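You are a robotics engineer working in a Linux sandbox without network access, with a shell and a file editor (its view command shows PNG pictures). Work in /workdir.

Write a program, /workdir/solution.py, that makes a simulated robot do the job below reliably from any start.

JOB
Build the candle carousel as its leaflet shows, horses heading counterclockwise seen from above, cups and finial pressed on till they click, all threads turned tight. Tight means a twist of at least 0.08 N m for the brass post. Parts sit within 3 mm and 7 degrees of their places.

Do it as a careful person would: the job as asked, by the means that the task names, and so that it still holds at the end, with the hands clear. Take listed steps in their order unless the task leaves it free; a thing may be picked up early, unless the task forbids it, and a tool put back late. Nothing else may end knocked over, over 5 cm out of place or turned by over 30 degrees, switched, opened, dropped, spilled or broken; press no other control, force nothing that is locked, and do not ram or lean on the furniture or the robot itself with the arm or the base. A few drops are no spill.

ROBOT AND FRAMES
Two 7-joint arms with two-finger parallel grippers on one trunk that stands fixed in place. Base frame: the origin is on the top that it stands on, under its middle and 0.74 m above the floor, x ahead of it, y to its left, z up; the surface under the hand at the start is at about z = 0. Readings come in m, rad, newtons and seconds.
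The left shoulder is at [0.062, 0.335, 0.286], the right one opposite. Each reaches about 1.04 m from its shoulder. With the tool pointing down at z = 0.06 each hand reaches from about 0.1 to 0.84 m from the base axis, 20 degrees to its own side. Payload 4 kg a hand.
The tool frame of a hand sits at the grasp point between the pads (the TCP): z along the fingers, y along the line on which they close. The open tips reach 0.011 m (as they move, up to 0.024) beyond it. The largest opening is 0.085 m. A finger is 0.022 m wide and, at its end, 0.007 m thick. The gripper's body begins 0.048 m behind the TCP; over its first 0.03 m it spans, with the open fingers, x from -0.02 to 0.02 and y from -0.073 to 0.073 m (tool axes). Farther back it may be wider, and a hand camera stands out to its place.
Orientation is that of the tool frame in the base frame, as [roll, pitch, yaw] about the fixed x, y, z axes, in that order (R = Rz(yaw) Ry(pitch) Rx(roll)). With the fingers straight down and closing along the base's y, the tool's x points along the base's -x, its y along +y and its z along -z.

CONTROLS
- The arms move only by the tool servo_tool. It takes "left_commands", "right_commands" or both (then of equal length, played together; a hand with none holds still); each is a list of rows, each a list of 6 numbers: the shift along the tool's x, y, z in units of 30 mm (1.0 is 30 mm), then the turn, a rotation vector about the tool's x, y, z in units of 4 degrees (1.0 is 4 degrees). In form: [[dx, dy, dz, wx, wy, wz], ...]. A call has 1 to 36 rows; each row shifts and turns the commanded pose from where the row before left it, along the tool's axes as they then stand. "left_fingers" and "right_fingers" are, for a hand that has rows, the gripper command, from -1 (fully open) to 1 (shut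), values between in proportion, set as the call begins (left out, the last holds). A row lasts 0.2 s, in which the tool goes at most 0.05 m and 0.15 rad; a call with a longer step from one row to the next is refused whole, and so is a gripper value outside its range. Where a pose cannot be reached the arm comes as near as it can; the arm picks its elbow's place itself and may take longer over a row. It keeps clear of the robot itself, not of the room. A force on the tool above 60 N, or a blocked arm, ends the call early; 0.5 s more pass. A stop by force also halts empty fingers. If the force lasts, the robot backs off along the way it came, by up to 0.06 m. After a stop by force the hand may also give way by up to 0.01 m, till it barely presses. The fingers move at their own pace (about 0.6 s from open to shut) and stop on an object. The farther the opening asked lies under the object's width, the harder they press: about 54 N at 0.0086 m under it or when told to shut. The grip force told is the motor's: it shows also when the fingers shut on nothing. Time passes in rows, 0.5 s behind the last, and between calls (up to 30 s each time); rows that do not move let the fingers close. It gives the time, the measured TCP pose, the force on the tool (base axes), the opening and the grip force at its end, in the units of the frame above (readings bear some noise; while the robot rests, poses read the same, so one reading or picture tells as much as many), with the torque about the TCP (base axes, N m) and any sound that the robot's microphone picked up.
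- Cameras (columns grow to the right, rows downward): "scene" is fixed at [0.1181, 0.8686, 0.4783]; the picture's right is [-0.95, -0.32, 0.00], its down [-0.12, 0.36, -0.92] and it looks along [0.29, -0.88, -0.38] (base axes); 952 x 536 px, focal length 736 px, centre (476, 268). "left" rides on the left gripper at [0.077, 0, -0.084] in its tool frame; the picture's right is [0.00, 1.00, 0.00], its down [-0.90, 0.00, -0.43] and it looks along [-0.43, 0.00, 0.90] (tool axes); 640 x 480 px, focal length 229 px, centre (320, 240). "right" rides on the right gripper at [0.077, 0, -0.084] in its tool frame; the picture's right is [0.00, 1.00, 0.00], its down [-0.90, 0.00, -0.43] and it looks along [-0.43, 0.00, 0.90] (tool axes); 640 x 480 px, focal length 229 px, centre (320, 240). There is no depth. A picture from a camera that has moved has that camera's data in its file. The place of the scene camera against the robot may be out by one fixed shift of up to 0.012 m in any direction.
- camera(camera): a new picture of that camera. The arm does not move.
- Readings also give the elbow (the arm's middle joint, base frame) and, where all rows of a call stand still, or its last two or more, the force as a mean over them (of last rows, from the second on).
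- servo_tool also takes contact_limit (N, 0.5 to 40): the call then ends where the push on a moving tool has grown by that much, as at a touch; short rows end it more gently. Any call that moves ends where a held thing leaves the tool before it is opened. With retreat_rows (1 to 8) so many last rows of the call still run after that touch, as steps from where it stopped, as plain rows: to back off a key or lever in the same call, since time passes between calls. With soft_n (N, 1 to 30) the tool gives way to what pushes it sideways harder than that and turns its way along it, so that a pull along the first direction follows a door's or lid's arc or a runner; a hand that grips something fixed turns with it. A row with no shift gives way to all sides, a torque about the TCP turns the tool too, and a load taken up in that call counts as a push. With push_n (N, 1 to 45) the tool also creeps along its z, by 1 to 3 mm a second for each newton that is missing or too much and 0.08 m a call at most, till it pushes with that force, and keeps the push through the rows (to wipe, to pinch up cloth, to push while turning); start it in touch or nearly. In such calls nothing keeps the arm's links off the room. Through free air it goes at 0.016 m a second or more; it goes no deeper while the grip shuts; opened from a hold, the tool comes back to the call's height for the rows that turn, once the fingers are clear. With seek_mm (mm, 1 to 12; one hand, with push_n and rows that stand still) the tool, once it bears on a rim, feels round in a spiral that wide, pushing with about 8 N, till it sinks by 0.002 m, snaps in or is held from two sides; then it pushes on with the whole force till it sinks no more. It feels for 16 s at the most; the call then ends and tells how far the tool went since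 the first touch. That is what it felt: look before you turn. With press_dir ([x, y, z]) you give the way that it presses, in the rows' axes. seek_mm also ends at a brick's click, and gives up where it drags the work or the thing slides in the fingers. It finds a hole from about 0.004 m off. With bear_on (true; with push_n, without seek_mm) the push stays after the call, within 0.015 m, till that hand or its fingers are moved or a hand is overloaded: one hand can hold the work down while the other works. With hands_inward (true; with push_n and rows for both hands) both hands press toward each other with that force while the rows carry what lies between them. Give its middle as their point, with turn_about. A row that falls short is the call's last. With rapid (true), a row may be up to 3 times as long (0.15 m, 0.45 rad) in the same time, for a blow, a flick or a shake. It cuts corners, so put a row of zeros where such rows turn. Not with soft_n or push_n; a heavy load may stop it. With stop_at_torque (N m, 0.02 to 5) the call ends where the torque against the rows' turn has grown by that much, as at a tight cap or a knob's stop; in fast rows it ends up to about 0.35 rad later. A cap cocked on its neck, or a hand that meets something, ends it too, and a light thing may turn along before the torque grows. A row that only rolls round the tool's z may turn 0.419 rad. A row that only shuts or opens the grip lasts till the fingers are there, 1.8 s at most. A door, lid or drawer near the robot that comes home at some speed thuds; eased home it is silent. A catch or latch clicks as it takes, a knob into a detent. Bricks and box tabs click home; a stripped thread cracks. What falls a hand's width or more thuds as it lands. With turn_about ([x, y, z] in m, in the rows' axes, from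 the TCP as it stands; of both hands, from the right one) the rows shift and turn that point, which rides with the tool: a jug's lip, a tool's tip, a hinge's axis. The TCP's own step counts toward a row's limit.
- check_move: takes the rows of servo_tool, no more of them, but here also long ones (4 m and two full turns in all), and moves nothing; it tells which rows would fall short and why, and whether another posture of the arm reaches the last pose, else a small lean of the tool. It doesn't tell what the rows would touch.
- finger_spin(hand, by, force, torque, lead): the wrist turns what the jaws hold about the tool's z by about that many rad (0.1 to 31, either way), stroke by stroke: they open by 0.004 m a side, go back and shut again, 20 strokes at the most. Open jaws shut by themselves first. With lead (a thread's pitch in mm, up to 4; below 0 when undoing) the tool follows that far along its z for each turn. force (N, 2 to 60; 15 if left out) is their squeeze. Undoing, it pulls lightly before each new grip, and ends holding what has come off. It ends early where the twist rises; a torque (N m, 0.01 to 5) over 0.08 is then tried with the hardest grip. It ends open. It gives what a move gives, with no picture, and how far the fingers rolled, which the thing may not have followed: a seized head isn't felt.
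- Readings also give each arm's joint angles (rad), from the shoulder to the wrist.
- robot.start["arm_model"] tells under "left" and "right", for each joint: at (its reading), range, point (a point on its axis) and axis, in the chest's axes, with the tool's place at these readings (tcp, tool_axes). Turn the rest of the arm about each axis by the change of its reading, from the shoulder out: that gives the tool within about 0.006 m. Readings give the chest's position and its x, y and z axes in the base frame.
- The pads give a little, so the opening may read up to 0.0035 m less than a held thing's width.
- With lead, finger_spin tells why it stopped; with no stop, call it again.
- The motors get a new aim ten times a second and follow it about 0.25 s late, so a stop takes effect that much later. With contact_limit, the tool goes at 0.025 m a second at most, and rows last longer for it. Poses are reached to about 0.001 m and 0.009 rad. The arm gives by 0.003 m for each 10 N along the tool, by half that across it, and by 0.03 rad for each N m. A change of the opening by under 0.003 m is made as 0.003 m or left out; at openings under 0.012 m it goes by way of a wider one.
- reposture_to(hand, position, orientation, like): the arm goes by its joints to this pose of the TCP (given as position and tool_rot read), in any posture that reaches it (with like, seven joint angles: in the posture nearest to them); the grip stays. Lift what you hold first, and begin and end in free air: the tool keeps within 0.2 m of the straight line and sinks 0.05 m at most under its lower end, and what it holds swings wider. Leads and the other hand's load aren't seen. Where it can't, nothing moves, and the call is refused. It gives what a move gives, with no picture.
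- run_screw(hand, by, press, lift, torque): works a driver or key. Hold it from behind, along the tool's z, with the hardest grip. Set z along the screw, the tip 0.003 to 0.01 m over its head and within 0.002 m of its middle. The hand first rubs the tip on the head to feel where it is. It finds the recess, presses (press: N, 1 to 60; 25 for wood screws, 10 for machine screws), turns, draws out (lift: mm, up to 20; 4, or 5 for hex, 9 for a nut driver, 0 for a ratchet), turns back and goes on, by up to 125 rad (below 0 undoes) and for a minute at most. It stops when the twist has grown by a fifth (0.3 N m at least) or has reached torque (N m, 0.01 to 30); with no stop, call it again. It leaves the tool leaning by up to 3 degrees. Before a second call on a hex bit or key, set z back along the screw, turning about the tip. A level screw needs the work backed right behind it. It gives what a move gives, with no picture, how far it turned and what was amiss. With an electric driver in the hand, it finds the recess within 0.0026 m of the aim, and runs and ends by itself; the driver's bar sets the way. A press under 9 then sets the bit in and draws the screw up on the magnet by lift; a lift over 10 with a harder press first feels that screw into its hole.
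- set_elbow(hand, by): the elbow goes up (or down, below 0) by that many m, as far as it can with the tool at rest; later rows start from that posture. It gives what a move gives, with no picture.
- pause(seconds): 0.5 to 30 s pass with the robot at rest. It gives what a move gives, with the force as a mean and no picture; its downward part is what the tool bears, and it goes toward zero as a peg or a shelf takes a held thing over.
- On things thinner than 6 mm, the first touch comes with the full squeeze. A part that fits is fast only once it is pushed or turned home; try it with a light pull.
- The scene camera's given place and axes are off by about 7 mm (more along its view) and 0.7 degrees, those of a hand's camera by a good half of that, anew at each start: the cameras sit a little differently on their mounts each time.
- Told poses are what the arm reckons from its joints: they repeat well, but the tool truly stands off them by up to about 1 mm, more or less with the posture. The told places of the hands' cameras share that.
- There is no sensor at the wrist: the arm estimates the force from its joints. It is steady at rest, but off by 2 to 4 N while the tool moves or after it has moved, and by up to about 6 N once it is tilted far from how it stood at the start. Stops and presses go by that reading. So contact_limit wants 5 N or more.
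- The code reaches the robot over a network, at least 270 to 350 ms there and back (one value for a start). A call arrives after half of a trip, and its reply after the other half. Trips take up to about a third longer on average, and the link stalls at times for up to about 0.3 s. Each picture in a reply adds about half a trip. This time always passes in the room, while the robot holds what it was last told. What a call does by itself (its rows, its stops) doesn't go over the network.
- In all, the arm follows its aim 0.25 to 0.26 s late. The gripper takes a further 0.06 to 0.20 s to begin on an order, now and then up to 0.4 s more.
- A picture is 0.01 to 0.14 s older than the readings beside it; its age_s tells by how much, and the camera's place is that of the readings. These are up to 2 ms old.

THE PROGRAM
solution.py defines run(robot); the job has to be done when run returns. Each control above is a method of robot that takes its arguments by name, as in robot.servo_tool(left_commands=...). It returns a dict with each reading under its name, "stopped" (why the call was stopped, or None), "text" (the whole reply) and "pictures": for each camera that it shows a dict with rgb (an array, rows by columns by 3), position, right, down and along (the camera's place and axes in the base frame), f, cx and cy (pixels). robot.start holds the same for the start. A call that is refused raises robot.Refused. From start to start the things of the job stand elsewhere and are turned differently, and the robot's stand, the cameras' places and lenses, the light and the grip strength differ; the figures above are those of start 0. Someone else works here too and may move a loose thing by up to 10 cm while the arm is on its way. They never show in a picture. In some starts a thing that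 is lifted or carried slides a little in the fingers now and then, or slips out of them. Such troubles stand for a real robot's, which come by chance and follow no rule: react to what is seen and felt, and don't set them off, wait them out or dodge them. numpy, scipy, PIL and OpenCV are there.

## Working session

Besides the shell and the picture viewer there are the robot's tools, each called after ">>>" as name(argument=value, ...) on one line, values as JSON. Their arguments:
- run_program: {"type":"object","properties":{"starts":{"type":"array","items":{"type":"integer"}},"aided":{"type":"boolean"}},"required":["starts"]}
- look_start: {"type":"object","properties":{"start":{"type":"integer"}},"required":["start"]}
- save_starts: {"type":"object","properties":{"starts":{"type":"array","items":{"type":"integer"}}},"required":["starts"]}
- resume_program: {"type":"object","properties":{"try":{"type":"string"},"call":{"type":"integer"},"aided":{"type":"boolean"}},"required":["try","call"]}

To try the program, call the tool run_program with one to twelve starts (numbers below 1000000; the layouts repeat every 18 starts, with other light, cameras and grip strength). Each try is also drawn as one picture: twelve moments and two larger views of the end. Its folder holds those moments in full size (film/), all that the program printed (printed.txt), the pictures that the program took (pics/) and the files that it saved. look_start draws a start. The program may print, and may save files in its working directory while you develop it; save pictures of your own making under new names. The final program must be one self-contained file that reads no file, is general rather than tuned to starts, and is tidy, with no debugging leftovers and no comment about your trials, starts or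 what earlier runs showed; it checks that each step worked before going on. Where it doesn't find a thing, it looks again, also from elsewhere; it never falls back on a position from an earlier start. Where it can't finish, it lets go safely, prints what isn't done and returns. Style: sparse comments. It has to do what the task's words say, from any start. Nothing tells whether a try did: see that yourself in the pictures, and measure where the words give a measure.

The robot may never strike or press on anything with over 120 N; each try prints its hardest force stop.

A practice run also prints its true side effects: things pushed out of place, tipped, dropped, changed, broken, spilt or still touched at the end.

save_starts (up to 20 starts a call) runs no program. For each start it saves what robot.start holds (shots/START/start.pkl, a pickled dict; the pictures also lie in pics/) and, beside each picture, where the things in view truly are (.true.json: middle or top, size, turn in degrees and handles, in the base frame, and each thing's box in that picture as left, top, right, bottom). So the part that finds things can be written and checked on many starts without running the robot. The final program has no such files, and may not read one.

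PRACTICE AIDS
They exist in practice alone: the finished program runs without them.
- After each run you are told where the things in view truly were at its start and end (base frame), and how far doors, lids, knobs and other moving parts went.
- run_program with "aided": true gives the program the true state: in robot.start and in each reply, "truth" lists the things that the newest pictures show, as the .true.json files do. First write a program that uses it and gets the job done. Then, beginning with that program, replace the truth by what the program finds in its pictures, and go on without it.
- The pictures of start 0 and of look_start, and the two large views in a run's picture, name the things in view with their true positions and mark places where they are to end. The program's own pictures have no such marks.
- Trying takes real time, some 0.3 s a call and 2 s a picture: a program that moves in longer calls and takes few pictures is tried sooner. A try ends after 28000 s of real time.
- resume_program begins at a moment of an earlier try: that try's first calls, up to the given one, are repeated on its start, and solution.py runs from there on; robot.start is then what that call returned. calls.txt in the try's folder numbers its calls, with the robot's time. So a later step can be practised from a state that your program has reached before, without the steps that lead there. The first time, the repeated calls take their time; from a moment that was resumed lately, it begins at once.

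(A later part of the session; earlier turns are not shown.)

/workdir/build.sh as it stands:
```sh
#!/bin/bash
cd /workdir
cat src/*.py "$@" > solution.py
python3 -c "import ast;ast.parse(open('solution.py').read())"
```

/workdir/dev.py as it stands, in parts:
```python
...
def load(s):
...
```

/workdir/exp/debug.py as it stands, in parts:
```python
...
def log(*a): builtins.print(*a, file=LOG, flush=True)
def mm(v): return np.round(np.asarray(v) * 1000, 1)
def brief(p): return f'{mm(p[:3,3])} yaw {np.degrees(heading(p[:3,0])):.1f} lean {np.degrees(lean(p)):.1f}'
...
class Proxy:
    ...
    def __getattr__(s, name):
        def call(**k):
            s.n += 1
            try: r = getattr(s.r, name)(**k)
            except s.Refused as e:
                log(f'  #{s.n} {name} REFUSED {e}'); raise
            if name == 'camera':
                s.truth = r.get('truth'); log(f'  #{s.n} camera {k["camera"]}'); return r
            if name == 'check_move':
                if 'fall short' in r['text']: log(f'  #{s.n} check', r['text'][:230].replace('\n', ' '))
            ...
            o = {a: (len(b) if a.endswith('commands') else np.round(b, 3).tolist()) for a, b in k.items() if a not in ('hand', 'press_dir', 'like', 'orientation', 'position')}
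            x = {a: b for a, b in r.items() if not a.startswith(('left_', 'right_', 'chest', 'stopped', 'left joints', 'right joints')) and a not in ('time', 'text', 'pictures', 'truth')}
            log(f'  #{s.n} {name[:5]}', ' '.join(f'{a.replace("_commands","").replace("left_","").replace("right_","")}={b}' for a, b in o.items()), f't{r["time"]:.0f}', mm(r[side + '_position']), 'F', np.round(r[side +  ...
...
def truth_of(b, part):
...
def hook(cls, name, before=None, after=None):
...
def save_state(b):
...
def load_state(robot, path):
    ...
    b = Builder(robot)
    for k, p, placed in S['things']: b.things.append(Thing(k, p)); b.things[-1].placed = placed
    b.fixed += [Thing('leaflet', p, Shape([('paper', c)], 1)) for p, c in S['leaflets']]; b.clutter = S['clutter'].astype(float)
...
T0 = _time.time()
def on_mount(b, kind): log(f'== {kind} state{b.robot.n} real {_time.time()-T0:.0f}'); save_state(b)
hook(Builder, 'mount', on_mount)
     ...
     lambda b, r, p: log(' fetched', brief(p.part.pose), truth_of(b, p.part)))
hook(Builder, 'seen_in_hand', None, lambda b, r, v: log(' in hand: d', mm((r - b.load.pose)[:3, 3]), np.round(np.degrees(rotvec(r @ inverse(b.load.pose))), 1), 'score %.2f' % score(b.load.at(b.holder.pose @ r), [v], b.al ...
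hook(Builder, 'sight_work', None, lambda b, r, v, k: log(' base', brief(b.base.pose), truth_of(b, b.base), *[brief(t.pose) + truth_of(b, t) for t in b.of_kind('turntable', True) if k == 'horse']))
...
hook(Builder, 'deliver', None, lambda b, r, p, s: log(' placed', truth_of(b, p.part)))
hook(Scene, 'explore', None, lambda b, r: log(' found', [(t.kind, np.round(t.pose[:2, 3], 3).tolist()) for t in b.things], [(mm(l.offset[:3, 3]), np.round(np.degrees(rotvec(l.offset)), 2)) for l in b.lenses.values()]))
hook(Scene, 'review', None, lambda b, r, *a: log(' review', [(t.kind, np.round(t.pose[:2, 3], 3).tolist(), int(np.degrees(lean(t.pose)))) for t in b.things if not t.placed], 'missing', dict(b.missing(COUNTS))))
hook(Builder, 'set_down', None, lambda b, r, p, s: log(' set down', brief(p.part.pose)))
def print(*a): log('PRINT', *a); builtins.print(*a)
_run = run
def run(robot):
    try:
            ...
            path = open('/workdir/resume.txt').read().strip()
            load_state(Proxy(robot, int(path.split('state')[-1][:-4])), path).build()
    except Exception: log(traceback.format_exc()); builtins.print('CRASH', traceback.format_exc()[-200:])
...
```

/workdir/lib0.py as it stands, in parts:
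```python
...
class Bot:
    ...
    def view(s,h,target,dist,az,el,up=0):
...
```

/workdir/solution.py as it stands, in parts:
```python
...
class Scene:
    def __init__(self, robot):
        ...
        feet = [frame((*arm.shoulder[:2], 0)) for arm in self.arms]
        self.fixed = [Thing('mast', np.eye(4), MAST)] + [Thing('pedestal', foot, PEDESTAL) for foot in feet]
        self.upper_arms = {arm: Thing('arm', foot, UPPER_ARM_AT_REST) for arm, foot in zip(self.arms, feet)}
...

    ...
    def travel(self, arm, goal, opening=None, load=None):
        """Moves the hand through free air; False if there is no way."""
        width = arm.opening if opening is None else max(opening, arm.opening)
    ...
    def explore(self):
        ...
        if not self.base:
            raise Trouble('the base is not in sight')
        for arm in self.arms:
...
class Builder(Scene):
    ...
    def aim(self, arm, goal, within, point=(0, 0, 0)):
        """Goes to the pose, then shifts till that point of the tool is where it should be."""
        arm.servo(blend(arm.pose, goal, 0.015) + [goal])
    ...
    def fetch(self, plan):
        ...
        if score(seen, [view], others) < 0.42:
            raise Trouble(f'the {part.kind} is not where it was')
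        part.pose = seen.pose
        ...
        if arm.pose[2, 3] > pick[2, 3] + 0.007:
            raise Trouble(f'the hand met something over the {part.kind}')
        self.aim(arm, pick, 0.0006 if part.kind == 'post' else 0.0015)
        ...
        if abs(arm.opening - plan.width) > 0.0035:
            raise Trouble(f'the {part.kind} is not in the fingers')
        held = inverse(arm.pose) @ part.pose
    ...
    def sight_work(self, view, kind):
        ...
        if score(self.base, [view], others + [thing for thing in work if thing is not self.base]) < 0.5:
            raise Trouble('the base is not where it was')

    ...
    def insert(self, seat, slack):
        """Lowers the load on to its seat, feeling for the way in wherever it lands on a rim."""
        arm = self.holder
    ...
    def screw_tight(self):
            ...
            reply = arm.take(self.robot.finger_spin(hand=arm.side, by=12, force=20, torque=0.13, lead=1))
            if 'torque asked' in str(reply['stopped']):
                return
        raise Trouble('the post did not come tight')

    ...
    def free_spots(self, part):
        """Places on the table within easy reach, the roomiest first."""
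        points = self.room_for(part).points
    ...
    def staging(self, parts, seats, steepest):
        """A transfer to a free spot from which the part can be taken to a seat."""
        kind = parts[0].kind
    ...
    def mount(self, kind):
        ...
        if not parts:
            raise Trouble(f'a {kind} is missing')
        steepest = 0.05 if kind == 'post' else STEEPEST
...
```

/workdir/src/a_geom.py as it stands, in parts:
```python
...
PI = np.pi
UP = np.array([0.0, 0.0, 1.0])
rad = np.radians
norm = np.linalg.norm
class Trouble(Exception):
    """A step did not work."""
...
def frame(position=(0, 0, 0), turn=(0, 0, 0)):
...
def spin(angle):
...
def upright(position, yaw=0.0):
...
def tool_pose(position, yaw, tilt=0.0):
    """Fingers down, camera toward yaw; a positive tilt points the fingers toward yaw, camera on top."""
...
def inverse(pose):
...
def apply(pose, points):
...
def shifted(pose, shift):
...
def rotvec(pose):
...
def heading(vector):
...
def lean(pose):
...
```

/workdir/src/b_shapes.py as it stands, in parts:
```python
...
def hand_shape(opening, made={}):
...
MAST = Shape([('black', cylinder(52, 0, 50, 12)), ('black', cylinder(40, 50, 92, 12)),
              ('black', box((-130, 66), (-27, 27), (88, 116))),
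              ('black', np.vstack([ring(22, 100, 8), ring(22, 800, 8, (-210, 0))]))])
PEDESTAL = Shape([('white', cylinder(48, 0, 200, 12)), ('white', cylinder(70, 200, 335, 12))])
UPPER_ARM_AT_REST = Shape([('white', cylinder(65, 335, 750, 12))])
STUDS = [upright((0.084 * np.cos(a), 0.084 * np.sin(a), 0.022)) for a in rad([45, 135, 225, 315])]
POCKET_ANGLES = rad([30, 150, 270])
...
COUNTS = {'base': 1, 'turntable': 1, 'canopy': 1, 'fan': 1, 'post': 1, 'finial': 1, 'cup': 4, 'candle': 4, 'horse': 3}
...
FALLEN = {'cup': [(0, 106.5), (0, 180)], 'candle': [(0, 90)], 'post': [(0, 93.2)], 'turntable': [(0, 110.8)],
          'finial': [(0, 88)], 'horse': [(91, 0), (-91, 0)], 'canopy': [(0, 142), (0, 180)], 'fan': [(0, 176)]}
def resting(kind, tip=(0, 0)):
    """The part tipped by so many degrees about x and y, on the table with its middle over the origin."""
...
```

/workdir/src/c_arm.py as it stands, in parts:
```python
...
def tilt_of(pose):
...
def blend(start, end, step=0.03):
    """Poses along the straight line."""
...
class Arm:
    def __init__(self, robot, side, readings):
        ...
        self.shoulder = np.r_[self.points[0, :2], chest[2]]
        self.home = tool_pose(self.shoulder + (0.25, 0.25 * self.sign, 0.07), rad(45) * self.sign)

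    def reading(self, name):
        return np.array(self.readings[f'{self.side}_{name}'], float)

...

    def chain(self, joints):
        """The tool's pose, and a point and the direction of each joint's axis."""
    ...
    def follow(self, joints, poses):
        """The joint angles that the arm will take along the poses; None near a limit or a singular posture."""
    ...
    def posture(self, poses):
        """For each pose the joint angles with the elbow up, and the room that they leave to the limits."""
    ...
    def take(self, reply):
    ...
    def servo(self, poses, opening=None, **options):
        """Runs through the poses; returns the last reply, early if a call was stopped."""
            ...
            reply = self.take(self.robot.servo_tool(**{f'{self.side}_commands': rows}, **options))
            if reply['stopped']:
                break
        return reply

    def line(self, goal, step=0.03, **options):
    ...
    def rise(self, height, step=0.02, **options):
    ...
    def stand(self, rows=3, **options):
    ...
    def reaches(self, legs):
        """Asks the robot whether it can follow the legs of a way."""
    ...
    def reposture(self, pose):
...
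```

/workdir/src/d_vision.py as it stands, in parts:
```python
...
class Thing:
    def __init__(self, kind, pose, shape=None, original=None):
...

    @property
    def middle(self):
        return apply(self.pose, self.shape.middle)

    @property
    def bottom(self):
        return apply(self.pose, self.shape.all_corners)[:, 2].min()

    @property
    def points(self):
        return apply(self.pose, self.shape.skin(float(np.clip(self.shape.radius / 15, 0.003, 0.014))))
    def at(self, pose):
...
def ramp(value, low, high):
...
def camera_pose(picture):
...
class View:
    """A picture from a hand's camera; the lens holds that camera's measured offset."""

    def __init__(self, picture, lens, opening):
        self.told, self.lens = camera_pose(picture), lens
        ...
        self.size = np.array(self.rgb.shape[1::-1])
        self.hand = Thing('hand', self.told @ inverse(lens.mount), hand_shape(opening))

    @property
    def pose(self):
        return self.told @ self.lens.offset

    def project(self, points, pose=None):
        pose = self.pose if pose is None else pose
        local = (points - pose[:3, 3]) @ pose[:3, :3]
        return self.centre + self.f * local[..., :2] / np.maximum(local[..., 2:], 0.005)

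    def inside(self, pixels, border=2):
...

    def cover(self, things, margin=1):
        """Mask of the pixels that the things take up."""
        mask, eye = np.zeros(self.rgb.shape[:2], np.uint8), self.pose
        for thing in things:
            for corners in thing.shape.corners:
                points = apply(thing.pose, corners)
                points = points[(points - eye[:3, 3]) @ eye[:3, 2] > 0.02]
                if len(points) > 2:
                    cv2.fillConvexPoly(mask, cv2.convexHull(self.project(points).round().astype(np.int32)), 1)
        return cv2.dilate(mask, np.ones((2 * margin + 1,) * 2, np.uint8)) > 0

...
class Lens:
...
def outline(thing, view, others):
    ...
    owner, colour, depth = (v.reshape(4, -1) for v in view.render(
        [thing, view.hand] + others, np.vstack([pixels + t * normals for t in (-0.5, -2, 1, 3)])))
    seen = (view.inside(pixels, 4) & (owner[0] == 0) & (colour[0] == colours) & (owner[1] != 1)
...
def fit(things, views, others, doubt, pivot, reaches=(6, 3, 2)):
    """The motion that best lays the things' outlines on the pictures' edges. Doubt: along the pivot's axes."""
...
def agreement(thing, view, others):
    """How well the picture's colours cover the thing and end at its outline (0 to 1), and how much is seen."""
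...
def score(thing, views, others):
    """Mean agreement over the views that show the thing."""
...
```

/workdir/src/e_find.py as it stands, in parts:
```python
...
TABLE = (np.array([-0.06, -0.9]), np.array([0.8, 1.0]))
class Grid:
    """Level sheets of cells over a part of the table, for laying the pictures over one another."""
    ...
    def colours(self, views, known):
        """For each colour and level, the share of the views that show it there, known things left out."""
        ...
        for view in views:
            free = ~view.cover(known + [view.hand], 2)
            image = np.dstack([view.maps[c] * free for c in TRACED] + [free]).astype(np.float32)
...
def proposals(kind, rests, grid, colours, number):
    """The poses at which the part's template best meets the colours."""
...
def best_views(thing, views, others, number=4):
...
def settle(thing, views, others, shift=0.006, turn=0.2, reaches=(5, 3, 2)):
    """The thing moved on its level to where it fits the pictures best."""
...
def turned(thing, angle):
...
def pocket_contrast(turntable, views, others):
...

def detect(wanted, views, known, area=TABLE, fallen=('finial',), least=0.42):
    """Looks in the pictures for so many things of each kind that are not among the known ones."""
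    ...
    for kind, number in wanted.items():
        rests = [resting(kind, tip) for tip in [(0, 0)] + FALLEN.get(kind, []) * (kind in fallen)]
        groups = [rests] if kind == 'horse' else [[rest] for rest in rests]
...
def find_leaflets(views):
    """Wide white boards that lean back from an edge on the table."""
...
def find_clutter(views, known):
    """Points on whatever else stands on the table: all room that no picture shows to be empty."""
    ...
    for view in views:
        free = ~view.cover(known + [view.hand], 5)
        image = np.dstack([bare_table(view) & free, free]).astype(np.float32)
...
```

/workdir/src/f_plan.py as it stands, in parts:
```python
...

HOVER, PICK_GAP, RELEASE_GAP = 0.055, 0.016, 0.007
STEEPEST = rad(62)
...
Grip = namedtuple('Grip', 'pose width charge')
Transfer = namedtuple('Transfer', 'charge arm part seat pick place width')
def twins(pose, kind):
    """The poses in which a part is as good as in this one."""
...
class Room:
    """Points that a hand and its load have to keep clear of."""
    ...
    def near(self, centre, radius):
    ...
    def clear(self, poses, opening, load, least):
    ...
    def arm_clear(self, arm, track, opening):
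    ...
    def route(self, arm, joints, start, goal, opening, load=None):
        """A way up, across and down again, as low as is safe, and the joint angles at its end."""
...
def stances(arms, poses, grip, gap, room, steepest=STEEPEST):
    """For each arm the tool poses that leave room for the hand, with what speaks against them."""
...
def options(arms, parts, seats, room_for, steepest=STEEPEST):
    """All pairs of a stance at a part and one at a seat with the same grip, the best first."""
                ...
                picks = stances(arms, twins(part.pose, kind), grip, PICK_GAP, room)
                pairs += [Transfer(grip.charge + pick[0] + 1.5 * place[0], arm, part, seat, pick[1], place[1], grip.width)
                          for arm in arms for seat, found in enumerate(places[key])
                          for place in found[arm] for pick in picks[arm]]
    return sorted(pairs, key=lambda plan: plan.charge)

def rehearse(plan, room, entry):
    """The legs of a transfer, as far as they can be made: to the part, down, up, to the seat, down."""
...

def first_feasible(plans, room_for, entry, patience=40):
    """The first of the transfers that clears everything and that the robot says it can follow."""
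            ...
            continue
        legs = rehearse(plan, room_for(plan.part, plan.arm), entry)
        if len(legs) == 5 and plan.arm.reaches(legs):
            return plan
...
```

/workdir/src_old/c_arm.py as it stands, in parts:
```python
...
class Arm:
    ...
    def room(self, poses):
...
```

```bash
cd /workdir; rm -rf src_v1; cp -r src src_v1
python3 - <<'E'
import re
def sub(path, old, new, count=1):
    s = open(path).read()
    assert s.count(old) >= 1, (path, old[:60])
    open(path, 'w').write(s.replace(old, new) if count == 0 else s.replace(old, new, count))

p = 'src/c_arm.py'
sub(p, """rad(45) * self.sign)

""", """rad(45) * self.sign)
        self.load, self.width = None, 0.0

""")
sub(p, """    def chain(self, joints):""", """    @property
    def held(self):
        \"\"\"The load, which is kept in the tool's frame, where it now is in the room.\"\"\"
        return self.load and self.load.at(self.pose @ self.load.pose)

    @property
    def grips(self):
        return abs(self.opening - self.width) < 0.0035

    def chain(self, joints):""")
sub(p, """        \"\"\"Runs through the poses; returns the last reply, early if a call was stopped.\"\"\"""",
       """        \"\"\"Runs through the poses and returns the last reply; only a move that feels its way may end early.\"\"\"""")
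sub(p, """            if reply['stopped']:
                break
""", """            if self.load and ('left the tool' in str(reply['stopped']) or self.opening < self.width - 0.005):
                raise Trouble(f'the {self.load.kind} slipped out')
            if reply['stopped'] and options.keys().isdisjoint({'contact_limit', 'push_n'}):
                raise Trouble(reply['stopped'])
            if reply['stopped']:
                break
""")

p = 'src/d_vision.py'
sub(p, "def __init__(self, picture, lens, opening):", "def __init__(self, picture, lens, opening, load=None):")
sub(p, """hand_shape(opening))

    @property
    def pose(self):""", """hand_shape(opening))
        self.load = load

    def screens(self, thing=None):
        \"\"\"The hand, and its load unless that is the thing looked at.\"\"\"
        own = self.load and thing and thing.original is self.load.original
        return [self.hand] + [self.load] * bool(self.load and not own)

    @property
    def pose(self):""")
sub(p, "[thing, view.hand] + others", "[thing] + view.screens(thing) + others", 0)
sub(p, """        \"\"\"Mask of the pixels that the things take up.\"\"\"""", """        \"\"\"Mask of the pixels that the things take up; the base's deck is left open.\"\"\"""")
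sub(p, """        for thing in things:
            for corners in thing.shape.corners:
                points = apply(thing.pose, corners)
                points = points[(points - eye[:3, 3]) @ eye[:3, 2] > 0.02]
                if len(points) > 2:
                    cv2.fillConvexPoly(mask, cv2.convexHull(self.project(points).round().astype(np.int32)), 1)
""", """        for thing in sorted(things, key=lambda thing: thing.kind != 'base') + self.screens():
            for colour, corners in zip(thing.shape.colours, thing.shape.corners):
                points = apply(thing.pose, corners)
                points = points[(points - eye[:3, 3]) @ eye[:3, 2] > 0.02]
                if len(points) > 2:
                    hull = cv2.convexHull(self.project(points).round().astype(np.int32))
                    cv2.fillConvexPoly(mask, hull, int((thing.kind, colour) != ('base', 'blue')))
""")
p = 'src/e_find.py'
sub(p, "view.cover(known + [view.hand], 2)", "view.cover(known, 2)")
sub(p, "free = ~view.cover(known + [view.hand], 5)", "free = ~view.cover(known, 5) & (view.maps['blue'] < 0.2)")
E
grep -n "view.hand\|\.cover" src/*.py; cat t5.py t12.py
```

```text
src/e_find.py:34:            free = ~view.cover(known, 2)
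src/e_find.py:192:        free = ~view.cover(known, 5) & (view.maps['blue'] < 0.2)
from dev import *
ims=[]
for s in map(int,sys.argv[1:]):
    L,lens=calibrated(s); V=[e['view'] for e in L if e['tag']=='survey']
    t0=time.time(); found=find_leaflets(V)
    for wanted in ({k:1 for k in('base','turntable','canopy','fan','block')},{k:COUNTS[k] for k in('post','finial','cup','candle','horse')}):
        found+=detect(wanted,V,FIXED+found,least=0.35)
    P=find_clutter(V,FIXED+found)
    print('t %.1f'%(time.time()-t0),len(P),end=' '); report(s,[t for t in found if t.kind not in('leaflet','block')])
    pickle.dump([(t.kind,t.pose,t.shape.high[1]) for t in found],open(f'/tmp/found{s}.pkl','wb')); np.save(f'/tmp/clutter{s}.npy',P)
    im=np.zeros((300,640,3),np.uint8); uv=lambda p:np.round(np.c_[(1.0-p[:,1])*330,(0.82-p[:,0])*330]).astype(int)
    for (u,v),z in sorted(zip(uv(P).tolist(),P[:,2]),key=lambda a:a[1]): cv2.circle(im,(u,v),2,(int(60+z*1200),int(60+z*600),60),-1)
    for t in FIXED[1:]+found:
        for c in t.shape.corners: cv2.polylines(im,[cv2.convexHull(uv(apply(t.pose,c)))],True,(0,255,255))
    cv2.putText(im,str(s),(300,20),0,0.6,(255,255,255)); cv2.imwrite(f'/tmp/map{s}.png',im[:,:,::-1])
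from dev import *
class Fake:
    Refused=KeyError
    def __init__(s,st): s.start=st
    def check_move(s,**k):
        rows=list(k.values())[0]; assert len(rows)<=36
        return {'text':'ok'}
def desc(p): return '%s %d>%d'%(p.arm.side[0],np.degrees(tilt_of(p.pick))*np.sign(p.pick[2,0]+1e-6)+.5,np.degrees(tilt_of(p.place))*np.sign(p.place[2,0]+1e-6)+.5)+('W' if p.width>.04 else '')
for s in map(int,sys.argv[1:]):
    st=pickle.load(open(f'shots/{s}/start.pkl','rb')); rb=Fake(st); rd=dict(st); arms=[Arm(rb,k,rd) for k in('left','right')]
    for a in arms:
        rd[a.side+'_position']=a.home[:3,3]; rd[a.side+'_tool_rot']=Rotation.from_matrix(a.home[:3,:3]).as_euler('xyz'); rd[a.side+'_joint angles']=a.posture(a.home)[0][0]
        assert norm(a.chain(a.joints)[0]-a.home)<0.1,(a.chain(a.joints)[0],a.home)
    things=[]
    for k,p,w in pickle.load(open(f'/tmp/found{s}.pkl','rb')):
        things.append(Thing(k,p,Shape([('paper',slab([(-3,0),(200,0),(153,270)],w*1000))]) if k=='leaflet' else None))
    if s==15: things.append(Thing('horse',upright((.068,.146,0),rad([t['yaw'] for t in TRUTH[15] if t['centre'][:2]==[.068,.146]][0]))))
    C=np.load(f'/tmp/clutter{s}.npy')
    if s==15: C=C[norm(C[:,:2]-(.068,.146),axis=1)>.06]
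    COL=Shape([('white',cylinder(65,330,750,12))])
    def room_for(part,arm=None):
        return Room(np.vstack([C]+[t.points for t in things+FIXED if t is not part]+[Thing('c',frame((*a.shoulder[:2],0)),COL).points for a in arms if arm and a is not arm]))
    base=[t for t in things if t.kind=='base'][0]; out=[]; t0=time.time()
    seats={'cup':[base.pose@x for x in STUDS],'candle':[shifted(base.pose@x,UP*.01) for x in STUDS]}
    for k,z in dict(post=.022,turntable=.036,canopy=.1045,fan=.1465,finial=.1835).items(): seats[k]=[shifted(base.pose,UP*z)]
    entry=dict(cup=.008,post=.01,turntable=.158,horse=.008,candle=.016,canopy=.09,fan=.048,finial=.011)
    for kind in ['cup']*4+['post','turntable']+['horse']*3+['candle']*4+['canopy','fan','finial']:
        parts=[t for t in things if t.kind==kind and not t.placed]
        O=options(arms,parts,seats[kind],room_for,0.05 if kind=='post' else STEEPEST); p=first_feasible(O,room_for,entry[kind])
        if p is None: out.append(kind[:3]+' NONE%d'%len(O)+str(np.round(parts[0].pose[:2,3],2))); part=parts[0]; part.pose=seats[kind].pop(0)
        else: out.append(kind[:3]+' '+desc(p)); part=p.part; part.pose=p.place@inverse(p.pick)@part.pose; seats[kind].pop(p.seat)
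        part.placed=True
        if kind=='turntable': seats['horse']=[part.pose@spin(a)@upright((.0391,0,.004),PI/2) for a in POCKET_ANGLES]
    print(s,'t%.0f'%(time.time()-t0),'|'.join(out),flush=True)
```

```bash
cd /workdir
cat > sub.py <<'E'
def sub(path, old, new, count=1):
    s = open(path).read()
    assert s.count(old) >= 1, (path, old[:60])
    open(path, 'w').write(s.replace(old, new) if count == 0 else s.replace(old, new, count))
def cut(path, start, end, new):
    s = open(path).read()
    i = s.index(start); j = s.index(end, i) if end else len(s)
    open(path, 'w').write(s[:i] + new + s[j:])
E
python3 - <<'E'
from sub import *
p = 'src/d_vision.py'
sub(p, """    def cover(self, things, margin=1):
        \"\"\"Mask of the pixels that the things take up; the base's deck is left open.\"\"\"""", """    def cover(self, things, margin, spare=None):
        \"\"\"Mask of the pixels that the hand and the things take up, but for the base's solid of the colour to spare.\"\"\"""")
sub(p, "!= ('base', 'blue')", "!= ('base', spare)")
p = 'src/e_find.py'
sub(p, "view.cover(known, 2)", "view.cover(known, 2, spare='blue')")
sub(p, " & (view.maps['blue'] < 0.2)", "")
sub(p, "def detect(wanted, views, known, area=TABLE, fallen=('finial',), least=0.42):", "def detect(wanted, views, known, area=TABLE, fallen=('finial',), least=0.42, floor=0.0):")
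sub(p, "rests = [resting(kind, tip) for tip in", "rests = [shifted(resting(kind, tip), UP * floor) for tip in")

p = 'src/f_plan.py'
sub(p, """                pairs += [Transfer(grip.charge + pick[0] + 1.5 * place[0], arm, part, seat, pick[1], place[1], grip.width)
                          for arm in arms for seat, found in enumerate(places[key])
                          for place in found[arm] for pick in picks[arm]]""",
"""                pairs += [Transfer(grip.charge + pick[0] + 1.5 * place[0], arm, part, seat, pick[1], place[1], grip.width)
                          for arm in arms for seat, found in zip(seats, places[key])
                          for place in found[arm] for pick in picks[arm]]""")
cut(p, "def rehearse(", "def first_feasible", '''def fetching(pick, width, load):
    """Steps for rehearse: goal, opening, load, and whether to go straight."""
    above = shifted(pick, UP * HOVER)
    return [(above, width + PICK_GAP, None, False), (pick, width + PICK_GAP, None, True), (above, width, load, True)]


def placing(place, width, load, entry):
    return [(shifted(place, UP * (entry + PLACE_HOVER)), width, load, False), (place, width + RELEASE_GAP, None, True)]


def rehearse(arm, room, steps):
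    """The legs for the steps, as far as they can be made."""
    legs, joints, start = [], arm.joints, arm.pose
    for goal, opening, load, straight in steps:
        if straight:
            leg = blend(start, goal, 0.02)
            track = room.clear(leg, opening, load, 0.001) and arm.follow(joints, leg)
            joints = track[-1] if track and room.arm_clear(arm, track, opening) else None
        else:
            leg, joints = room.route(arm, joints, start, goal, opening, load)
        if joints is None:
            break
        legs.append(leg)
        start = goal
    return legs


''')
sub(p, """        legs = rehearse(plan, room_for(plan.part, plan.arm), entry)
""", """        load = plan.part.at(inverse(plan.pick) @ plan.part.pose)
        steps = fetching(plan.pick, plan.width, load) + placing(plan.place, plan.width, load, entry)
        legs = rehearse(plan.arm, room_for(plan.part, plan.arm), steps)
""")
sub(p, "HOVER, PICK_GAP, RELEASE_GAP = 0.055, 0.016, 0.007", "HOVER, PLACE_HOVER, PICK_GAP, RELEASE_GAP = 0.055, 0.015, 0.016, 0.007")
open(p, 'a').write('''

def onward(arm, seats, room, entry, steepest=STEEPEST):
    """The best of the seats for the load as it is held, and the tool's pose there."""
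    grip = Grip(inverse(arm.load.pose), arm.width, 0)
    found = [(charge, seat, place) for seat in seats for charge, place in stances(
        [arm], twins(seat, arm.load.kind), grip, RELEASE_GAP, room.near(seat[:3, 3], 0.42), steepest)[arm]]
    for _, seat, place in sorted(found, key=lambda choice: choice[0])[:30]:
        legs = rehearse(arm, room, placing(place, arm.width, arm.load, entry))
        if len(legs) == 2 and arm.reaches(legs):
            return seat, place
    return None
''')
E
cat > src/g_scene.py <<'E'


# ---------------------------------------------------------------- keeping track of the table

LARGE = ('base', 'turntable', 'canopy', 'fan', 'post', 'block')
FAST = ('base', 'cup', 'post')
# Where each hand takes its pictures: x, y and yaw.
SURVEY = {'left': [(0.47, y, 0) for y in (0.72, 0.52, 0.32, 0.12)] + [(0.13, -0.05, -0.5)]
          + [(0.24, y, 0) for y in (0.12, 0.32, 0.52, 0.72)],
          'right': [(0.47, y, 0) for y in (-0.62, -0.44, -0.26, -0.08)] + [(0.13, 0.1, 0.5)]
          + [(0.24, y, 0) for y in (-0.08, -0.26, -0.44, -0.62)]}
# Each further survey is shifted in x, y and z, and turned.
SURVEY_CHANGES = [(0, 0, 0, 0), (0.07, 0.09, -0.03, 0.7), (-0.04, -0.08, -0.05, -0.7), (0.03, 0.15, 0.03, 1.4)]


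class Scene:
    def __init__(self, robot):
        self.robot = robot
        readings = dict(robot.start)
        self.arms = [Arm(robot, side, readings) for side in ('left', 'right')]
        self.lenses = {arm: Lens(inverse(arm.pose) @ camera_pose(robot.start['pictures'][arm.side])) for arm in self.arms}
        feet = [frame((*arm.shoulder[:2], 0)) for arm in self.arms]
        self.fixed = [Thing('mast', np.eye(4), MAST)] + [Thing('pedestal', foot, PEDESTAL) for foot in feet]
        self.upper_arms = {arm: Thing('arm', foot, UPPER_ARM_AT_REST) for arm, foot in zip(self.arms, feet)}
        self.things, self.clutter = [], np.zeros((0, 3))
        self.changes = itertools.cycle(SURVEY_CHANGES)

    def all_but(self, *things):
        """What stands on the table, other than these things and those in a hand."""
        originals = [thing.original for thing in (*things, *(arm.load for arm in self.arms)) if thing]
        return [thing for thing in self.fixed + self.things if thing not in originals]

    def of_kind(self, kind, placed):
        return [thing for thing in self.things if thing.kind == kind and thing.placed == placed]

    @property
    def base(self):
        return next((thing for thing in self.things if thing.kind == 'base'), None)

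    @property
    def work(self):
        return [thing for thing in self.things if thing.placed or thing.kind == 'base']

    def missing(self, kinds):
        counts = Counter({kind: COUNTS.get(kind, 1) for kind in kinds})
        return counts - Counter(thing.kind for thing in self.things)

    def room_for(self, part, arm=None):
        idle = [thing for other, thing in self.upper_arms.items() if arm and other is not arm]
        return Room(np.vstack([self.clutter] + [thing.points for thing in self.all_but(part) + idle]))

    def look(self, arm):
        picture = self.robot.camera(camera=arm.side)['pictures'][arm.side]
        return View(picture, self.lenses[arm], arm.opening, arm.held)

    def travel(self, arm, goal, opening=None):
        """Moves the hand through free air; False if there is no way."""
        width = arm.opening if opening is None else max(opening, arm.opening)
        path, _ = self.room_for(None, arm).route(arm, arm.joints, arm.pose, goal, width, arm.load)
        if path:
            arm.servo(path + path[-1:], opening)
        return bool(path) and norm(arm.pose[:3, 3] - goal[:3, 3]) < 0.006

    def park(self, arm):
        if norm(arm.pose - arm.home) > 0.03 and not self.travel(arm, arm.home):
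            arm.rise(max(arm.home[2, 3] - arm.pose[2, 3], 0))
        if np.abs(arm.joints - arm.posture(arm.home)[0][0]).max() > 0.3:
            arm.reposture(arm.home)

    def tour(self, arm, poses):
        """Takes a picture from each of the poses that the hand can get to."""
        views = [self.look(arm) for pose in poses
                 if arm.posture(pose)[1][0] > 0 and self.travel(arm, pose, None if arm.load else 0.085)]
        if not arm.load:
            self.park(arm)
        return views

    def survey(self):
        dx, dy, dz, turn = next(self.changes)
        return [view for arm in self.arms for view in self.tour(arm, [
            tool_pose((x + dx, y + dy * arm.sign, 0.3 + dz), yaw + turn * arm.sign) for x, y, yaw in SURVEY[arm.side]])]

    def look_round(self, first, centre):
        """Pictures of a spot from several sides; a hand with a load keeps farther off."""
        views, (out, height) = [], (-0.1, 0.3) if first.load else (0.07, 0.23)
        for arm in sorted(self.arms, key=lambda other: other is not first):
            if len(views) < 3 and (arm is first or not first.load):
                yaws = heading(centre - arm.shoulder) + rad([-135, -45, 45, 135])
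                views += self.tour(arm, [tool_pose((*centre[:2], height), yaw) @ frame((out, 0, 0)) for yaw in yaws])
        return views

    def calibrate(self, arm, views):
        out = (self.base.middle - arm.shoulder)[:2]
        spot = arm.shoulder[:2] + out * min(1, 0.66 / norm(out))
        stops = [(-2.2, 0.2), (-0.75, 0.2), (0.75, 0.2), (2.2, 0.2), (1.5, 0.13), (0, 0.13), (-1.5, 0.13)]
        close = self.tour(arm, [tool_pose((*spot, z), heading(out) + yaw) for yaw, z in stops])
        lens, base = self.lenses[arm], self.base
        mine = [view for view in views if view.lens is lens and view.inside(view.project(base.middle), 20)]
        calibrate(lens, mine + close, base, self.all_but(base))
        return close

    def explore(self):
        for arm in self.arms[::-1]:
            arm.rise(max(arm.home[2, 3] - arm.pose[2, 3], 0))
            arm.reposture(arm.home)
        views = self.survey()
        self.fixed += find_leaflets(views)
        self.things = detect(self.missing(LARGE), views, self.fixed, least=0.3)
        if not self.base:
            raise Trouble('the base is not in sight')
        for arm in self.arms:
            views += self.calibrate(arm, views)
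        self.things = []
        for kinds in (LARGE, COUNTS):
            self.things += detect(self.missing(kinds), views, self.all_but())
        if self.missing(COUNTS):
            views += self.survey()
            self.things += detect(self.missing(COUNTS), views, self.all_but(), fallen=COUNTS)
        self.clutter = find_clutter(views, self.all_but())

    def move(self, things, motion):
        for thing in things:
            thing.pose = motion @ thing.pose

    def sight_work(self, views, reaches=(8, 4, 2)):
        """Measures anew where the base stands and how the turntable is turned; False if the base is not there."""
        fast = [thing for thing in self.work if thing.kind in FAST]
        turning = [thing for thing in self.work if thing.kind in ('turntable', 'horse')]
        doubt = [0.004, 0.004, 0, 0, 0, 0.05]
        self.move(self.work, fit(fast, views, self.all_but(*fast), doubt, self.base.pose, reaches))
        if turning and len(turning) <= COUNTS['horse']:
            doubt = [0.001, 0.001, 0, 0, 0, 0.1]
            self.move(turning, fit(turning, views, self.all_but(*turning), doubt, self.base.pose, reaches))
        return score(self.base, views, self.all_but(self.base)) > 0.45

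    def find_turn(self, things, views):
        """Turns the things about the post to where they show best."""
        def worth(motion):
            moved = [thing.at(motion @ thing.pose) for thing in things]
            others = {thing: self.all_but(*things) + [other for other in moved if other is not thing] for thing in moved}
            return (sum(score(thing, views, others[thing]) for thing in moved if thing.kind in ('base', 'cup', 'horse'))
                    + sum(pocket_contrast(thing, views, others[thing]) for thing in moved if thing.kind == 'turntable') / 50)

        turns = sorted(rad(np.arange(-180, 180, 6)), key=abs)
        self.move(things, max((self.base.pose @ spin(turn) @ inverse(self.base.pose) for turn in turns), key=worth))

    def find_work(self, views):
        """Finds the base, with all that is on it, after it has been moved."""
        grid = Grid(self.base.middle[:2] - 0.25, self.base.middle[:2] + 0.25)
        for guess in proposals('base', [np.eye(4)], grid, grid.colours(views, self.all_but(*self.work)), 1):
            self.move(self.work, frame((guess.pose - self.base.pose)[:3, 3]))
            self.sight_work(views, (14, 8, 4))
            self.find_turn(self.work, best_views(self.base, views, self.all_but(self.base), 2))
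            self.sight_work(views)

    def review(self, views, area):
        """Brings what is known up to date with the pictures, and looks in them for the missing parts."""
        shown = [view for view in best_views(self.base, views, self.all_but(self.base))
                 if agreement(self.base, view, [])[1] > 0.5]
        if shown and not self.sight_work(shown):
            self.find_work(views)
        for thing in [thing for thing in self.all_but(*self.work) if thing in self.things]:
            others = self.all_but(thing)
            shown = [view for view in best_views(thing, views, others) if agreement(thing, view, others)[1] > 0.6
                     and norm(thing.middle - view.pose[:3, 3]) < 0.5]
            if shown:
                seen = settle(thing, shown, others)
                if score(seen, shown, others) < 0.42:
                    self.things.remove(thing)
                elif len(shown) > 1:
                    thing.pose = seen.pose
        deck = (self.base.middle[:2] - 0.1, self.base.middle[:2] + 0.1)
        for kinds, region, floor in ((LARGE, area, 0), (COUNTS, area, 0), (COUNTS, deck, STUDS[0][2, 3])):
            if self.missing(kinds):
                self.things += detect(self.missing(kinds), views, self.all_but(), region, COUNTS, floor=floor)

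    def search(self, arm, centre):
        self.review(self.look_round(arm, centre), (centre[:2] - 0.3, centre[:2] + 0.3))
        if self.missing(COUNTS) and not arm.load:
            self.review(self.survey(), TABLE)
E
cat > src/h_task.py <<'E'


# ---------------------------------------------------------------- building

# In the leaflet's order: the height of a seated part's foot, how far above that it first meets what it goes on,
# how far above that it may rest before it is pressed or screwed home, and the hand's greatest tilt.
Seat = namedtuple('Seat', 'foot entry slack steepest', defaults=[0.003, STEEPEST])
SEATS = {'cup': Seat(0.022, 0.008, 0.004), 'post': Seat(0.022, 0.010, 0.0065, 0.05), 'turntable': Seat(0.036, 0.158),
         'horse': Seat(0.040, 0.0075), 'candle': Seat(0.034, 0.014), 'canopy': Seat(0.106, 0.088),
         'fan': Seat(0.148, 0.046), 'finial': Seat(0.1835, 0.0105, 0.005)}
POCKET_RADIUS = 0.0391


class Builder(Scene):
    def __init__(self, robot):
        super().__init__(robot)
        self.arm, self.clear_height, self.misses = self.arms[0], 0.0, 0

    def seats(self, kind):
        if kind == 'horse':
            turntable = self.of_kind('turntable', True)[0].pose
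            poses = [turntable @ spin(angle) @ upright((POCKET_RADIUS, 0, 0), PI / 2) for angle in POCKET_ANGLES]
        else:
            poses = [self.base.pose @ stud for stud in STUDS] if COUNTS[kind] == 4 else [self.base.pose]
        return [shifted(pose, UP * (SEATS[kind].foot - pose[2, 3])) for pose in poses]

    def free_seats(self, kind):
        return [seat for seat in self.seats(kind)
                if all(norm((seat - part.pose)[:2, 3]) > 0.02 for part in self.of_kind(kind, True))]

    def to_do(self):
        return [kind for kind in SEATS if len(self.of_kind(kind, True)) < COUNTS[kind]]

    def aim(self, goal, within, point=(0, 0, 0)):
        """Goes to the pose, then shifts till that point of the tool is where it should be."""
        arm = self.arm
        arm.servo(blend(arm.pose, goal, 0.015) + [goal])
        for _ in range(3):
            miss = apply(goal, point) - apply(arm.pose, point)
            if norm(miss * (1, 1, 0.3)) < within:
                break
            arm.line(shifted(arm.pose, miss))

    def go_over(self, goal, height, opening=None):
        if not self.travel(self.arm, shifted(goal, UP * height), opening):
            raise Trouble('the hand did not get there')
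        self.clear_height = self.arm.pose[2, 3]

    def fetch(self, plan):
        arm, part = plan.arm, plan.part
        self.arm, self.misses = arm, 0
        self.go_over(plan.pick, HOVER, plan.width + PICK_GAP)
        grip, view, others = inverse(part.pose) @ plan.pick, self.look(arm), self.all_but(part)
        seen = settle(part, [view], others, 0.004, 0.1, (8, 4, 2))
        if score(seen, [view], others) < 0.3:
            raise Trouble(f'the {part.kind} is not where it was')
        part.pose = seen.pose
        pick = part.pose @ grip
        arm.line(shifted(pick, UP * 0.004), 0.006, contact_limit=9)
        if arm.pose[2, 3] > pick[2, 3] + 0.007:
            raise Trouble(f'the hand met something over the {part.kind}')
        self.aim(pick, 0.0006 if part.kind == 'post' else 0.0015)
        arm.width = plan.width
        arm.stand(opening=plan.width - 0.0086)
        if not arm.grips:
            raise Trouble(f'the {part.kind} is not in the fingers')
        held = inverse(arm.pose) @ part.pose
        arm.load = part.at(shifted(held, (0, inverse(grip)[1, 3] - held[1, 3], 0)))
        self.reference = self.seen_in_hand(self.look(arm))
        arm.rise(HOVER, 0.015)

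    def seen_in_hand(self, view):
        tool, part = self.arm.pose, self.arm.held
        doubt = [0.003, 0.0005, 0.003, 0, 0.06, 0]
        move = fit([part], [view], self.all_but(), doubt, tool @ frame((0, 0, 0.012)), (8, 4, 2))
        return inverse(tool) @ move @ part.pose

    def press(self, force, **options):
        return self.arm.stand(5, push_n=force, press_dir=(-self.arm.pose[2, :3]).tolist(), **options)

    def insert(self, seat):
        """Lowers the load on to its seat, feeling for the way in wherever it lands on a rim."""
        arm = self.arm
        for _ in range(3):
            height = arm.held.pose[2, 3] - seat[2, 3]
            arm.rise(-height - 0.004, 0.004 if height > 0.03 else 0.002, contact_limit=6)
            if arm.held.pose[2, 3] - seat[2, 3] < SEATS[arm.load.kind].slack:
                return
            self.press(8, seek_mm=3)
        raise Trouble(f'the {arm.load.kind} does not go in')

    def click_home(self):
        for force in (25, 35, 45):
            if 'snap' in str(self.press(force).get('heard')):
                return
        raise Trouble(f'the {self.arm.load.kind} did not click')

    def screw_tight(self):
        arm = self.arm
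        for _ in range(4):
            reply = arm.take(self.robot.finger_spin(hand=arm.side, by=12, force=20, torque=0.13, lead=1))
            if 'torque asked' in str(reply['stopped']):
                return
        raise Trouble('the post did not come tight')

    def release(self, pose, placed):
        arm, part = self.arm, self.arm.load.original
        part.pose, part.placed, arm.load = pose, placed, None
        arm.stand(opening=arm.width + RELEASE_GAP)
        arm.rise(HOVER, 0.012)

    def deliver(self, seat, place):
        arm, part = self.arm, self.arm.load.original
        kind, entry = part.kind, SEATS[part.kind].entry
        views = []
        if part.shape.high[0] > 0.05:
            aside = shifted(place @ frame((-part.shape.high[0] - 0.04, 0, 0)), UP * (entry + 0.04))
            views += self.tour(arm, [aside])
        self.go_over(place, entry + PLACE_HOVER)
        views.append(self.look(arm))
        if not self.sight_work(views):
            raise Trouble('the base is not where it was')
        self.seen_in_hand(views[-1])
        seat = min(self.seats(kind), key=lambda pose: norm((pose - seat)[:2, 3]))
        if kind != 'horse':
            seat = upright(seat[:3, 3], heading(arm.held.pose[:3, 0]))
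        self.aim(shifted(seat @ inverse(arm.load.pose), UP * (entry + 0.004)), 0.0006, arm.load.pose[:3, 3])
        self.insert(seat)
        if kind in ('cup', 'finial'):
            self.click_home()
        if kind == 'post':
            self.screw_tight()
        self.release(seat, True)
        self.sight_work([self.look(arm)])

    def set_down(self, stops):
        arm = self.arm
        found = onward(arm, stops, self.room_for(None, arm), 0)
        if not found:
            raise Trouble(f'there is no room to put the {arm.load.kind} down')
        self.go_over(found[1], PLACE_HOVER)
        self.seen_in_hand(self.look(arm))
        arm.rise(-arm.held.bottom - 0.003, 0.002, contact_limit=5)
        self.release(shifted(arm.held.pose, -UP * arm.held.bottom), False)

    def free_spots(self, part):
        """Places on the table within easy reach, the roomiest first."""
        points = self.room_for(part).points
        spots = np.array(list(itertools.product(np.arange(0.16, 0.5, 0.02), np.arange(-0.5, 0.7, 0.02))))
        room = np.minimum(cdist(spots, points[points[:, 2] < 0.15, :2]).min(1) - part.shape.radius, 0.06)
        reach = cdist(spots, [arm.shoulder[:2] for arm in self.arms])
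        order = np.argsort(0.02 * (ramp(reach, 0.62, 0.8) + ramp(reach, 0.3, 0.15)).sum(1) - room)
        chosen = []
        for spot in spots[order][room[order] > 0.01]:
            if all(norm(spot - other) > 0.09 for other in chosen):
                chosen.append(spot)
        return chosen[:6]

    def stops(self, part, spot):
        """The poses in which the part could be left at a spot: standing, or lying if it lay before."""
        lying = FALLEN[part.kind][:1] if part.kind != 'horse' and lean(part.pose) > 0.1 else []
        return [upright((*spot, 0), yaw) @ resting(part.kind, tip) for tip in [(0, 0)] + lying
                for yaw in rad(np.arange(0, 360, 30 if part.kind == 'horse' or any(tip) else 360))]

    def put_aside(self):
        part = self.arm.load.original
        self.set_down([stop for spot in self.free_spots(part) for stop in self.stops(part, spot)])

    def staging(self, part, seats):
        """A transfer to a free spot from which the part can be taken to a seat."""
        seat = SEATS[part.kind]
        for spot in self.free_spots(part):
            stops = self.stops(part, spot)
            there = options(self.arms, [part], stops, self.room_for)
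            on = options(self.arms, [part.at(stop) for stop in stops], seats, self.room_for, seat.steepest)
            both = [([plan for plan in there if plan.seat is stop], [plan for plan in on if plan.part.pose is stop])
                    for stop in stops]
            for first, second in sorted(filter(all, both), key=lambda pair: pair[0][0].charge + pair[1][0].charge)[:4]:
                plan = first_feasible(second, self.room_for, seat.entry, 6) and first_feasible(first, self.room_for, 0, 10)
                if plan:
                    return plan
        return None

    def mount(self, kind):
        """Brings one part to its seat, or to where it can be taken with a better grip."""
        seat, seats = SEATS[kind], self.free_seats(kind)
        if not self.arm.load:
            parts = self.of_kind(kind, False)
            if not parts:
                raise Trouble(f'a {kind} is missing')
            plans = [plan for plan in options(self.arms, parts, seats, self.room_for, seat.steepest) if plan.width < 0.04]
            direct = first_feasible(plans, self.room_for, seat.entry)
            plan = direct or next(filter(None, (self.staging(part, seats) for part in parts)), None)
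            if not plan:
                raise Trouble(f'there is no way to get a {kind} to its place')
            self.fetch(plan)
            if not direct:
                return self.set_down([plan.seat])
        found = self.misses < 3 and onward(self.arm, seats, self.room_for(None, self.arm), seat.entry, seat.steepest)
        if found:
            self.deliver(*found)
        else:
            self.put_aside()

    def back_off(self):
        """Gets the hand, with its load if it still has one, up out of the work."""
        arm = self.arm
        if arm.load:
            part, arm.load = arm.load, None
            arm.stand(opening=arm.width - 0.0086)
            if arm.grips:
                arm.load = part
            else:
                self.things.remove(part.original)
        if not arm.load and arm.pose[2, 3] < self.clear_height - 0.005:
            arm.stand(opening=max(arm.opening, arm.width) + RELEASE_GAP)
        arm.rise(max(self.clear_height - arm.pose[2, 3], 0) + 0.01)

    def build(self):
        mishaps, upset = Counter(), False
        while self.to_do():
            step = (self.to_do()[0], len(self.work))
            try:
                if upset:
                    spot = self.arm.pose[:3, 3]
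                    self.back_off()
                    self.search(self.arm, self.base.middle if self.arm.load else spot)
                    upset = False
                else:
                    self.mount(step[0])
                    self.park(self.arm)
            except (Trouble, self.robot.Refused) as trouble:
                print('Trouble:', trouble)
                upset, self.misses = True, self.misses + 1
                mishaps[step] += 1
                if mishaps[step] > 5:
                    return

    def stand_down(self):
        if self.arm.load:
            self.back_off()
        if self.arm.load:
            self.put_aside()
        self.park(self.arm)


def run(robot):
    builder = Builder(robot)
    try:
        builder.explore()
        builder.build()
        builder.stand_down()
    except (Trouble, robot.Refused) as trouble:
        print('Stopped:', trouble)
    print('Not done: ' + ', '.join(builder.to_do()) if builder.to_do() else 'The carousel is built.')
E
python3 - <<'E'
from sub import *
p='exp/debug.py'
cut(p, "hook(Builder, 'seen_in_hand'", "hook(Scene, 'explore'", '''def flip_scores(b, t, views, others):
    if t.kind != 'horse': return ''
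    return ' flipped %.2f' % score(settle(turned(t, PI), views, others, 0.004, 0.1, (8, 4, 2)), views, others)
def on_look(b, v, arm): b.last = v
hook(Scene, 'look', None, on_look)
def on_aim(b, goal, *a):
    if not b.arm.load and getattr(b, 'plan', None):
        t = b.plan.part; log(' hover score %.2f' % score(t, [b.last], b.all_but(t)), flip_scores(b, t, [b.last], b.all_but(t)), truth_of(b, t))
hook(Builder, 'aim', on_aim)
hook(Builder, 'fetch', lambda b, p: setattr(b, 'plan', p))
hook(Builder, 'seen_in_hand', None, lambda b, r, v: log(' in hand: d', mm((r - b.arm.load.pose)[:3, 3]), np.round(np.degrees(rotvec(r @ inverse(b.arm.load.pose))), 1), 'score %.2f' % score(b.arm.load.at(b.arm.pose @ r), [v], b.all_but()), truth_of(b, b.arm.held)))
hook(Scene, 'sight_work', None, lambda b, r, v, *a: log(' base', r, '%.2f' % score(b.base, v, b.all_but(b.base)), brief(b.base.pose), truth_of(b, b.base), *[brief(t.pose) + truth_of(b, t) for t in b.of_kind('turntable', True) if 'horse' in b.to_do()]))
hook(Builder, 'insert', lambda b, seat: log(' insert at', brief(seat), 'foot', brief(b.arm.held.pose)), lambda b, r, seat: log(' inserted, foot', brief(b.arm.held.pose)))
hook(Builder, 'release', lambda b, *a: setattr(b, 'part', b.arm.load.original))
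hook(Builder, 'deliver', lambda b, s, p: log(f' place tilt {np.degrees(tilt_of(p)):.0f} cam {p[2,0]:.1f}'), lambda b, r, s, p: log(' placed score %.2f seen %.2f' % agreement(b.part, b.last, b.all_but(b.part)), truth_of(b, b.part)))
''')
cut(p, "hook(Builder, 'set_down'", "def print", "hook(Builder, 'set_down', None, lambda b, r, s: log(' set down', brief(b.part.pose)))\n")
sub(p, "load_state(Proxy(robot, int(path.split('state')[-1][:-4])), path).build()", "b = load_state(Proxy(robot, int(path.split('state')[-1][:-4])), path); b.build(); b.stand_down(); print(b.to_do())")
sub(p, "for k, p, placed in S['things']: b.things.append(Thing(k, p)); b.things[-1].placed = placed", "for k, p, placed in S['things']: b.things.append(Thing(k, p)); b.things[-1].placed = placed")
sub(p, "def on_mount(b, kind): log(f'== {kind} state{b.robot.n} real {_time.time()-T0:.0f}'); save_state(b)", "def on_mount(b, kind): log(f'== {kind} state{b.robot.n} real {_time.time()-T0:.0f}'); b.arm.load or save_state(b)")
E
./build.sh exp/debug.py; echo /workdir/runs/017_start2/state389.pkl > resume.txt
```

```text
(no output)
```

>>> resume_program(try="017_start2", call=389, aided=true)

```text
start 2: the program ran to its end; ended at 1323 s after 127 calls; force stops 0; side effects: none; picture: runs/018_start2/film.png
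truly, at the start (base frame, m): carousel base middle [0.333, 0.07, 0.016], turned -90.0 degrees; carousel turntable middle [0.309, 0.297, 0.067], turned 74.0 degrees; carousel horse middle [0.185, 0.218, 0.029], turned -170.0 degrees; carousel horse middle [0.116, 0.247, 0.029], turned 75.0 degrees; carousel horse middle [0.306, 0.46, 0.029], turned -118.0 degrees; striped canopy middle [0.483, 0.25, 0.021], turned -90.0 degrees; wooden fan middle [0.433, -0.155, 0.013], turned -80.0 degrees; short red candle middle [0.19, 0.003, 0.027], turned -160.0 degrees; short red candle middle [0.204, -0.285, 0.027], turned -155.0 degrees; short red candle middle [0.194, -0.065, 0.027], turned 177.0 degrees; brass post middle [0.53, 0.394, 0.086], turned 17.0 degrees; yellow finial middle [0.492, 0.141, 0.012], turned -76.0 degrees; candle cup middle [0.102, 0.052, 0.013], turned -37.0 degrees; candle cup middle [0.218, -0.13, 0.013], turned -11.0 degrees; candle cup middle [0.069, -0.184, 0.013], turned 152.0 degrees; candle cup middle [0.135, -0.147, 0.013], turned -106.0 degrees
truly, at the end (base frame, m): carousel base middle [0.333, 0.078, 0.016], turned -91.0 degrees; carousel turntable middle [0.333, 0.078, 0.103], turned 44.0 degrees; carousel horse middle [0.295, 0.068, 0.069], turned -76.0 degrees; carousel horse middle [0.36, 0.05, 0.069], turned 44.0 degrees; striped canopy middle [0.333, 0.077, 0.127], turned 119.0 degrees; wooden fan middle [0.333, 0.078, 0.161], turned -107.0 degrees; short red candle middle [0.393, 0.136, 0.061], turned -161.0 degrees; short red candle middle [0.392, 0.017, 0.061], turned -162.0 degrees; short red candle middle [0.275, 0.138, 0.061], turned 128.0 degrees; short red candle middle [0.272, 0.019, 0.061], turned 28.0 degrees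; yellow finial middle [0.401, -0.141, 0.02], turned 30.0 degrees; candle cup middle [0.275, 0.138, 0.035], turned -118.0 degrees; candle cup middle [0.392, 0.017, 0.035], turned 110.0 degrees; candle cup middle [0.393, 0.136, 0.035], turned 136.0 degrees; candle cup middle [0.273, 0.019, 0.035], turned -92.0 degrees; fountain base middle [0.333, -0.63, 0.054], turned -90.0 degrees
Trouble: the base is not where it was
Trouble: the base is not where it was
Trouble: the base is not where it was
Trouble: the base is not where it was
Trouble: the base is not where it was
Trouble: the base is not where it was
['finial']
```

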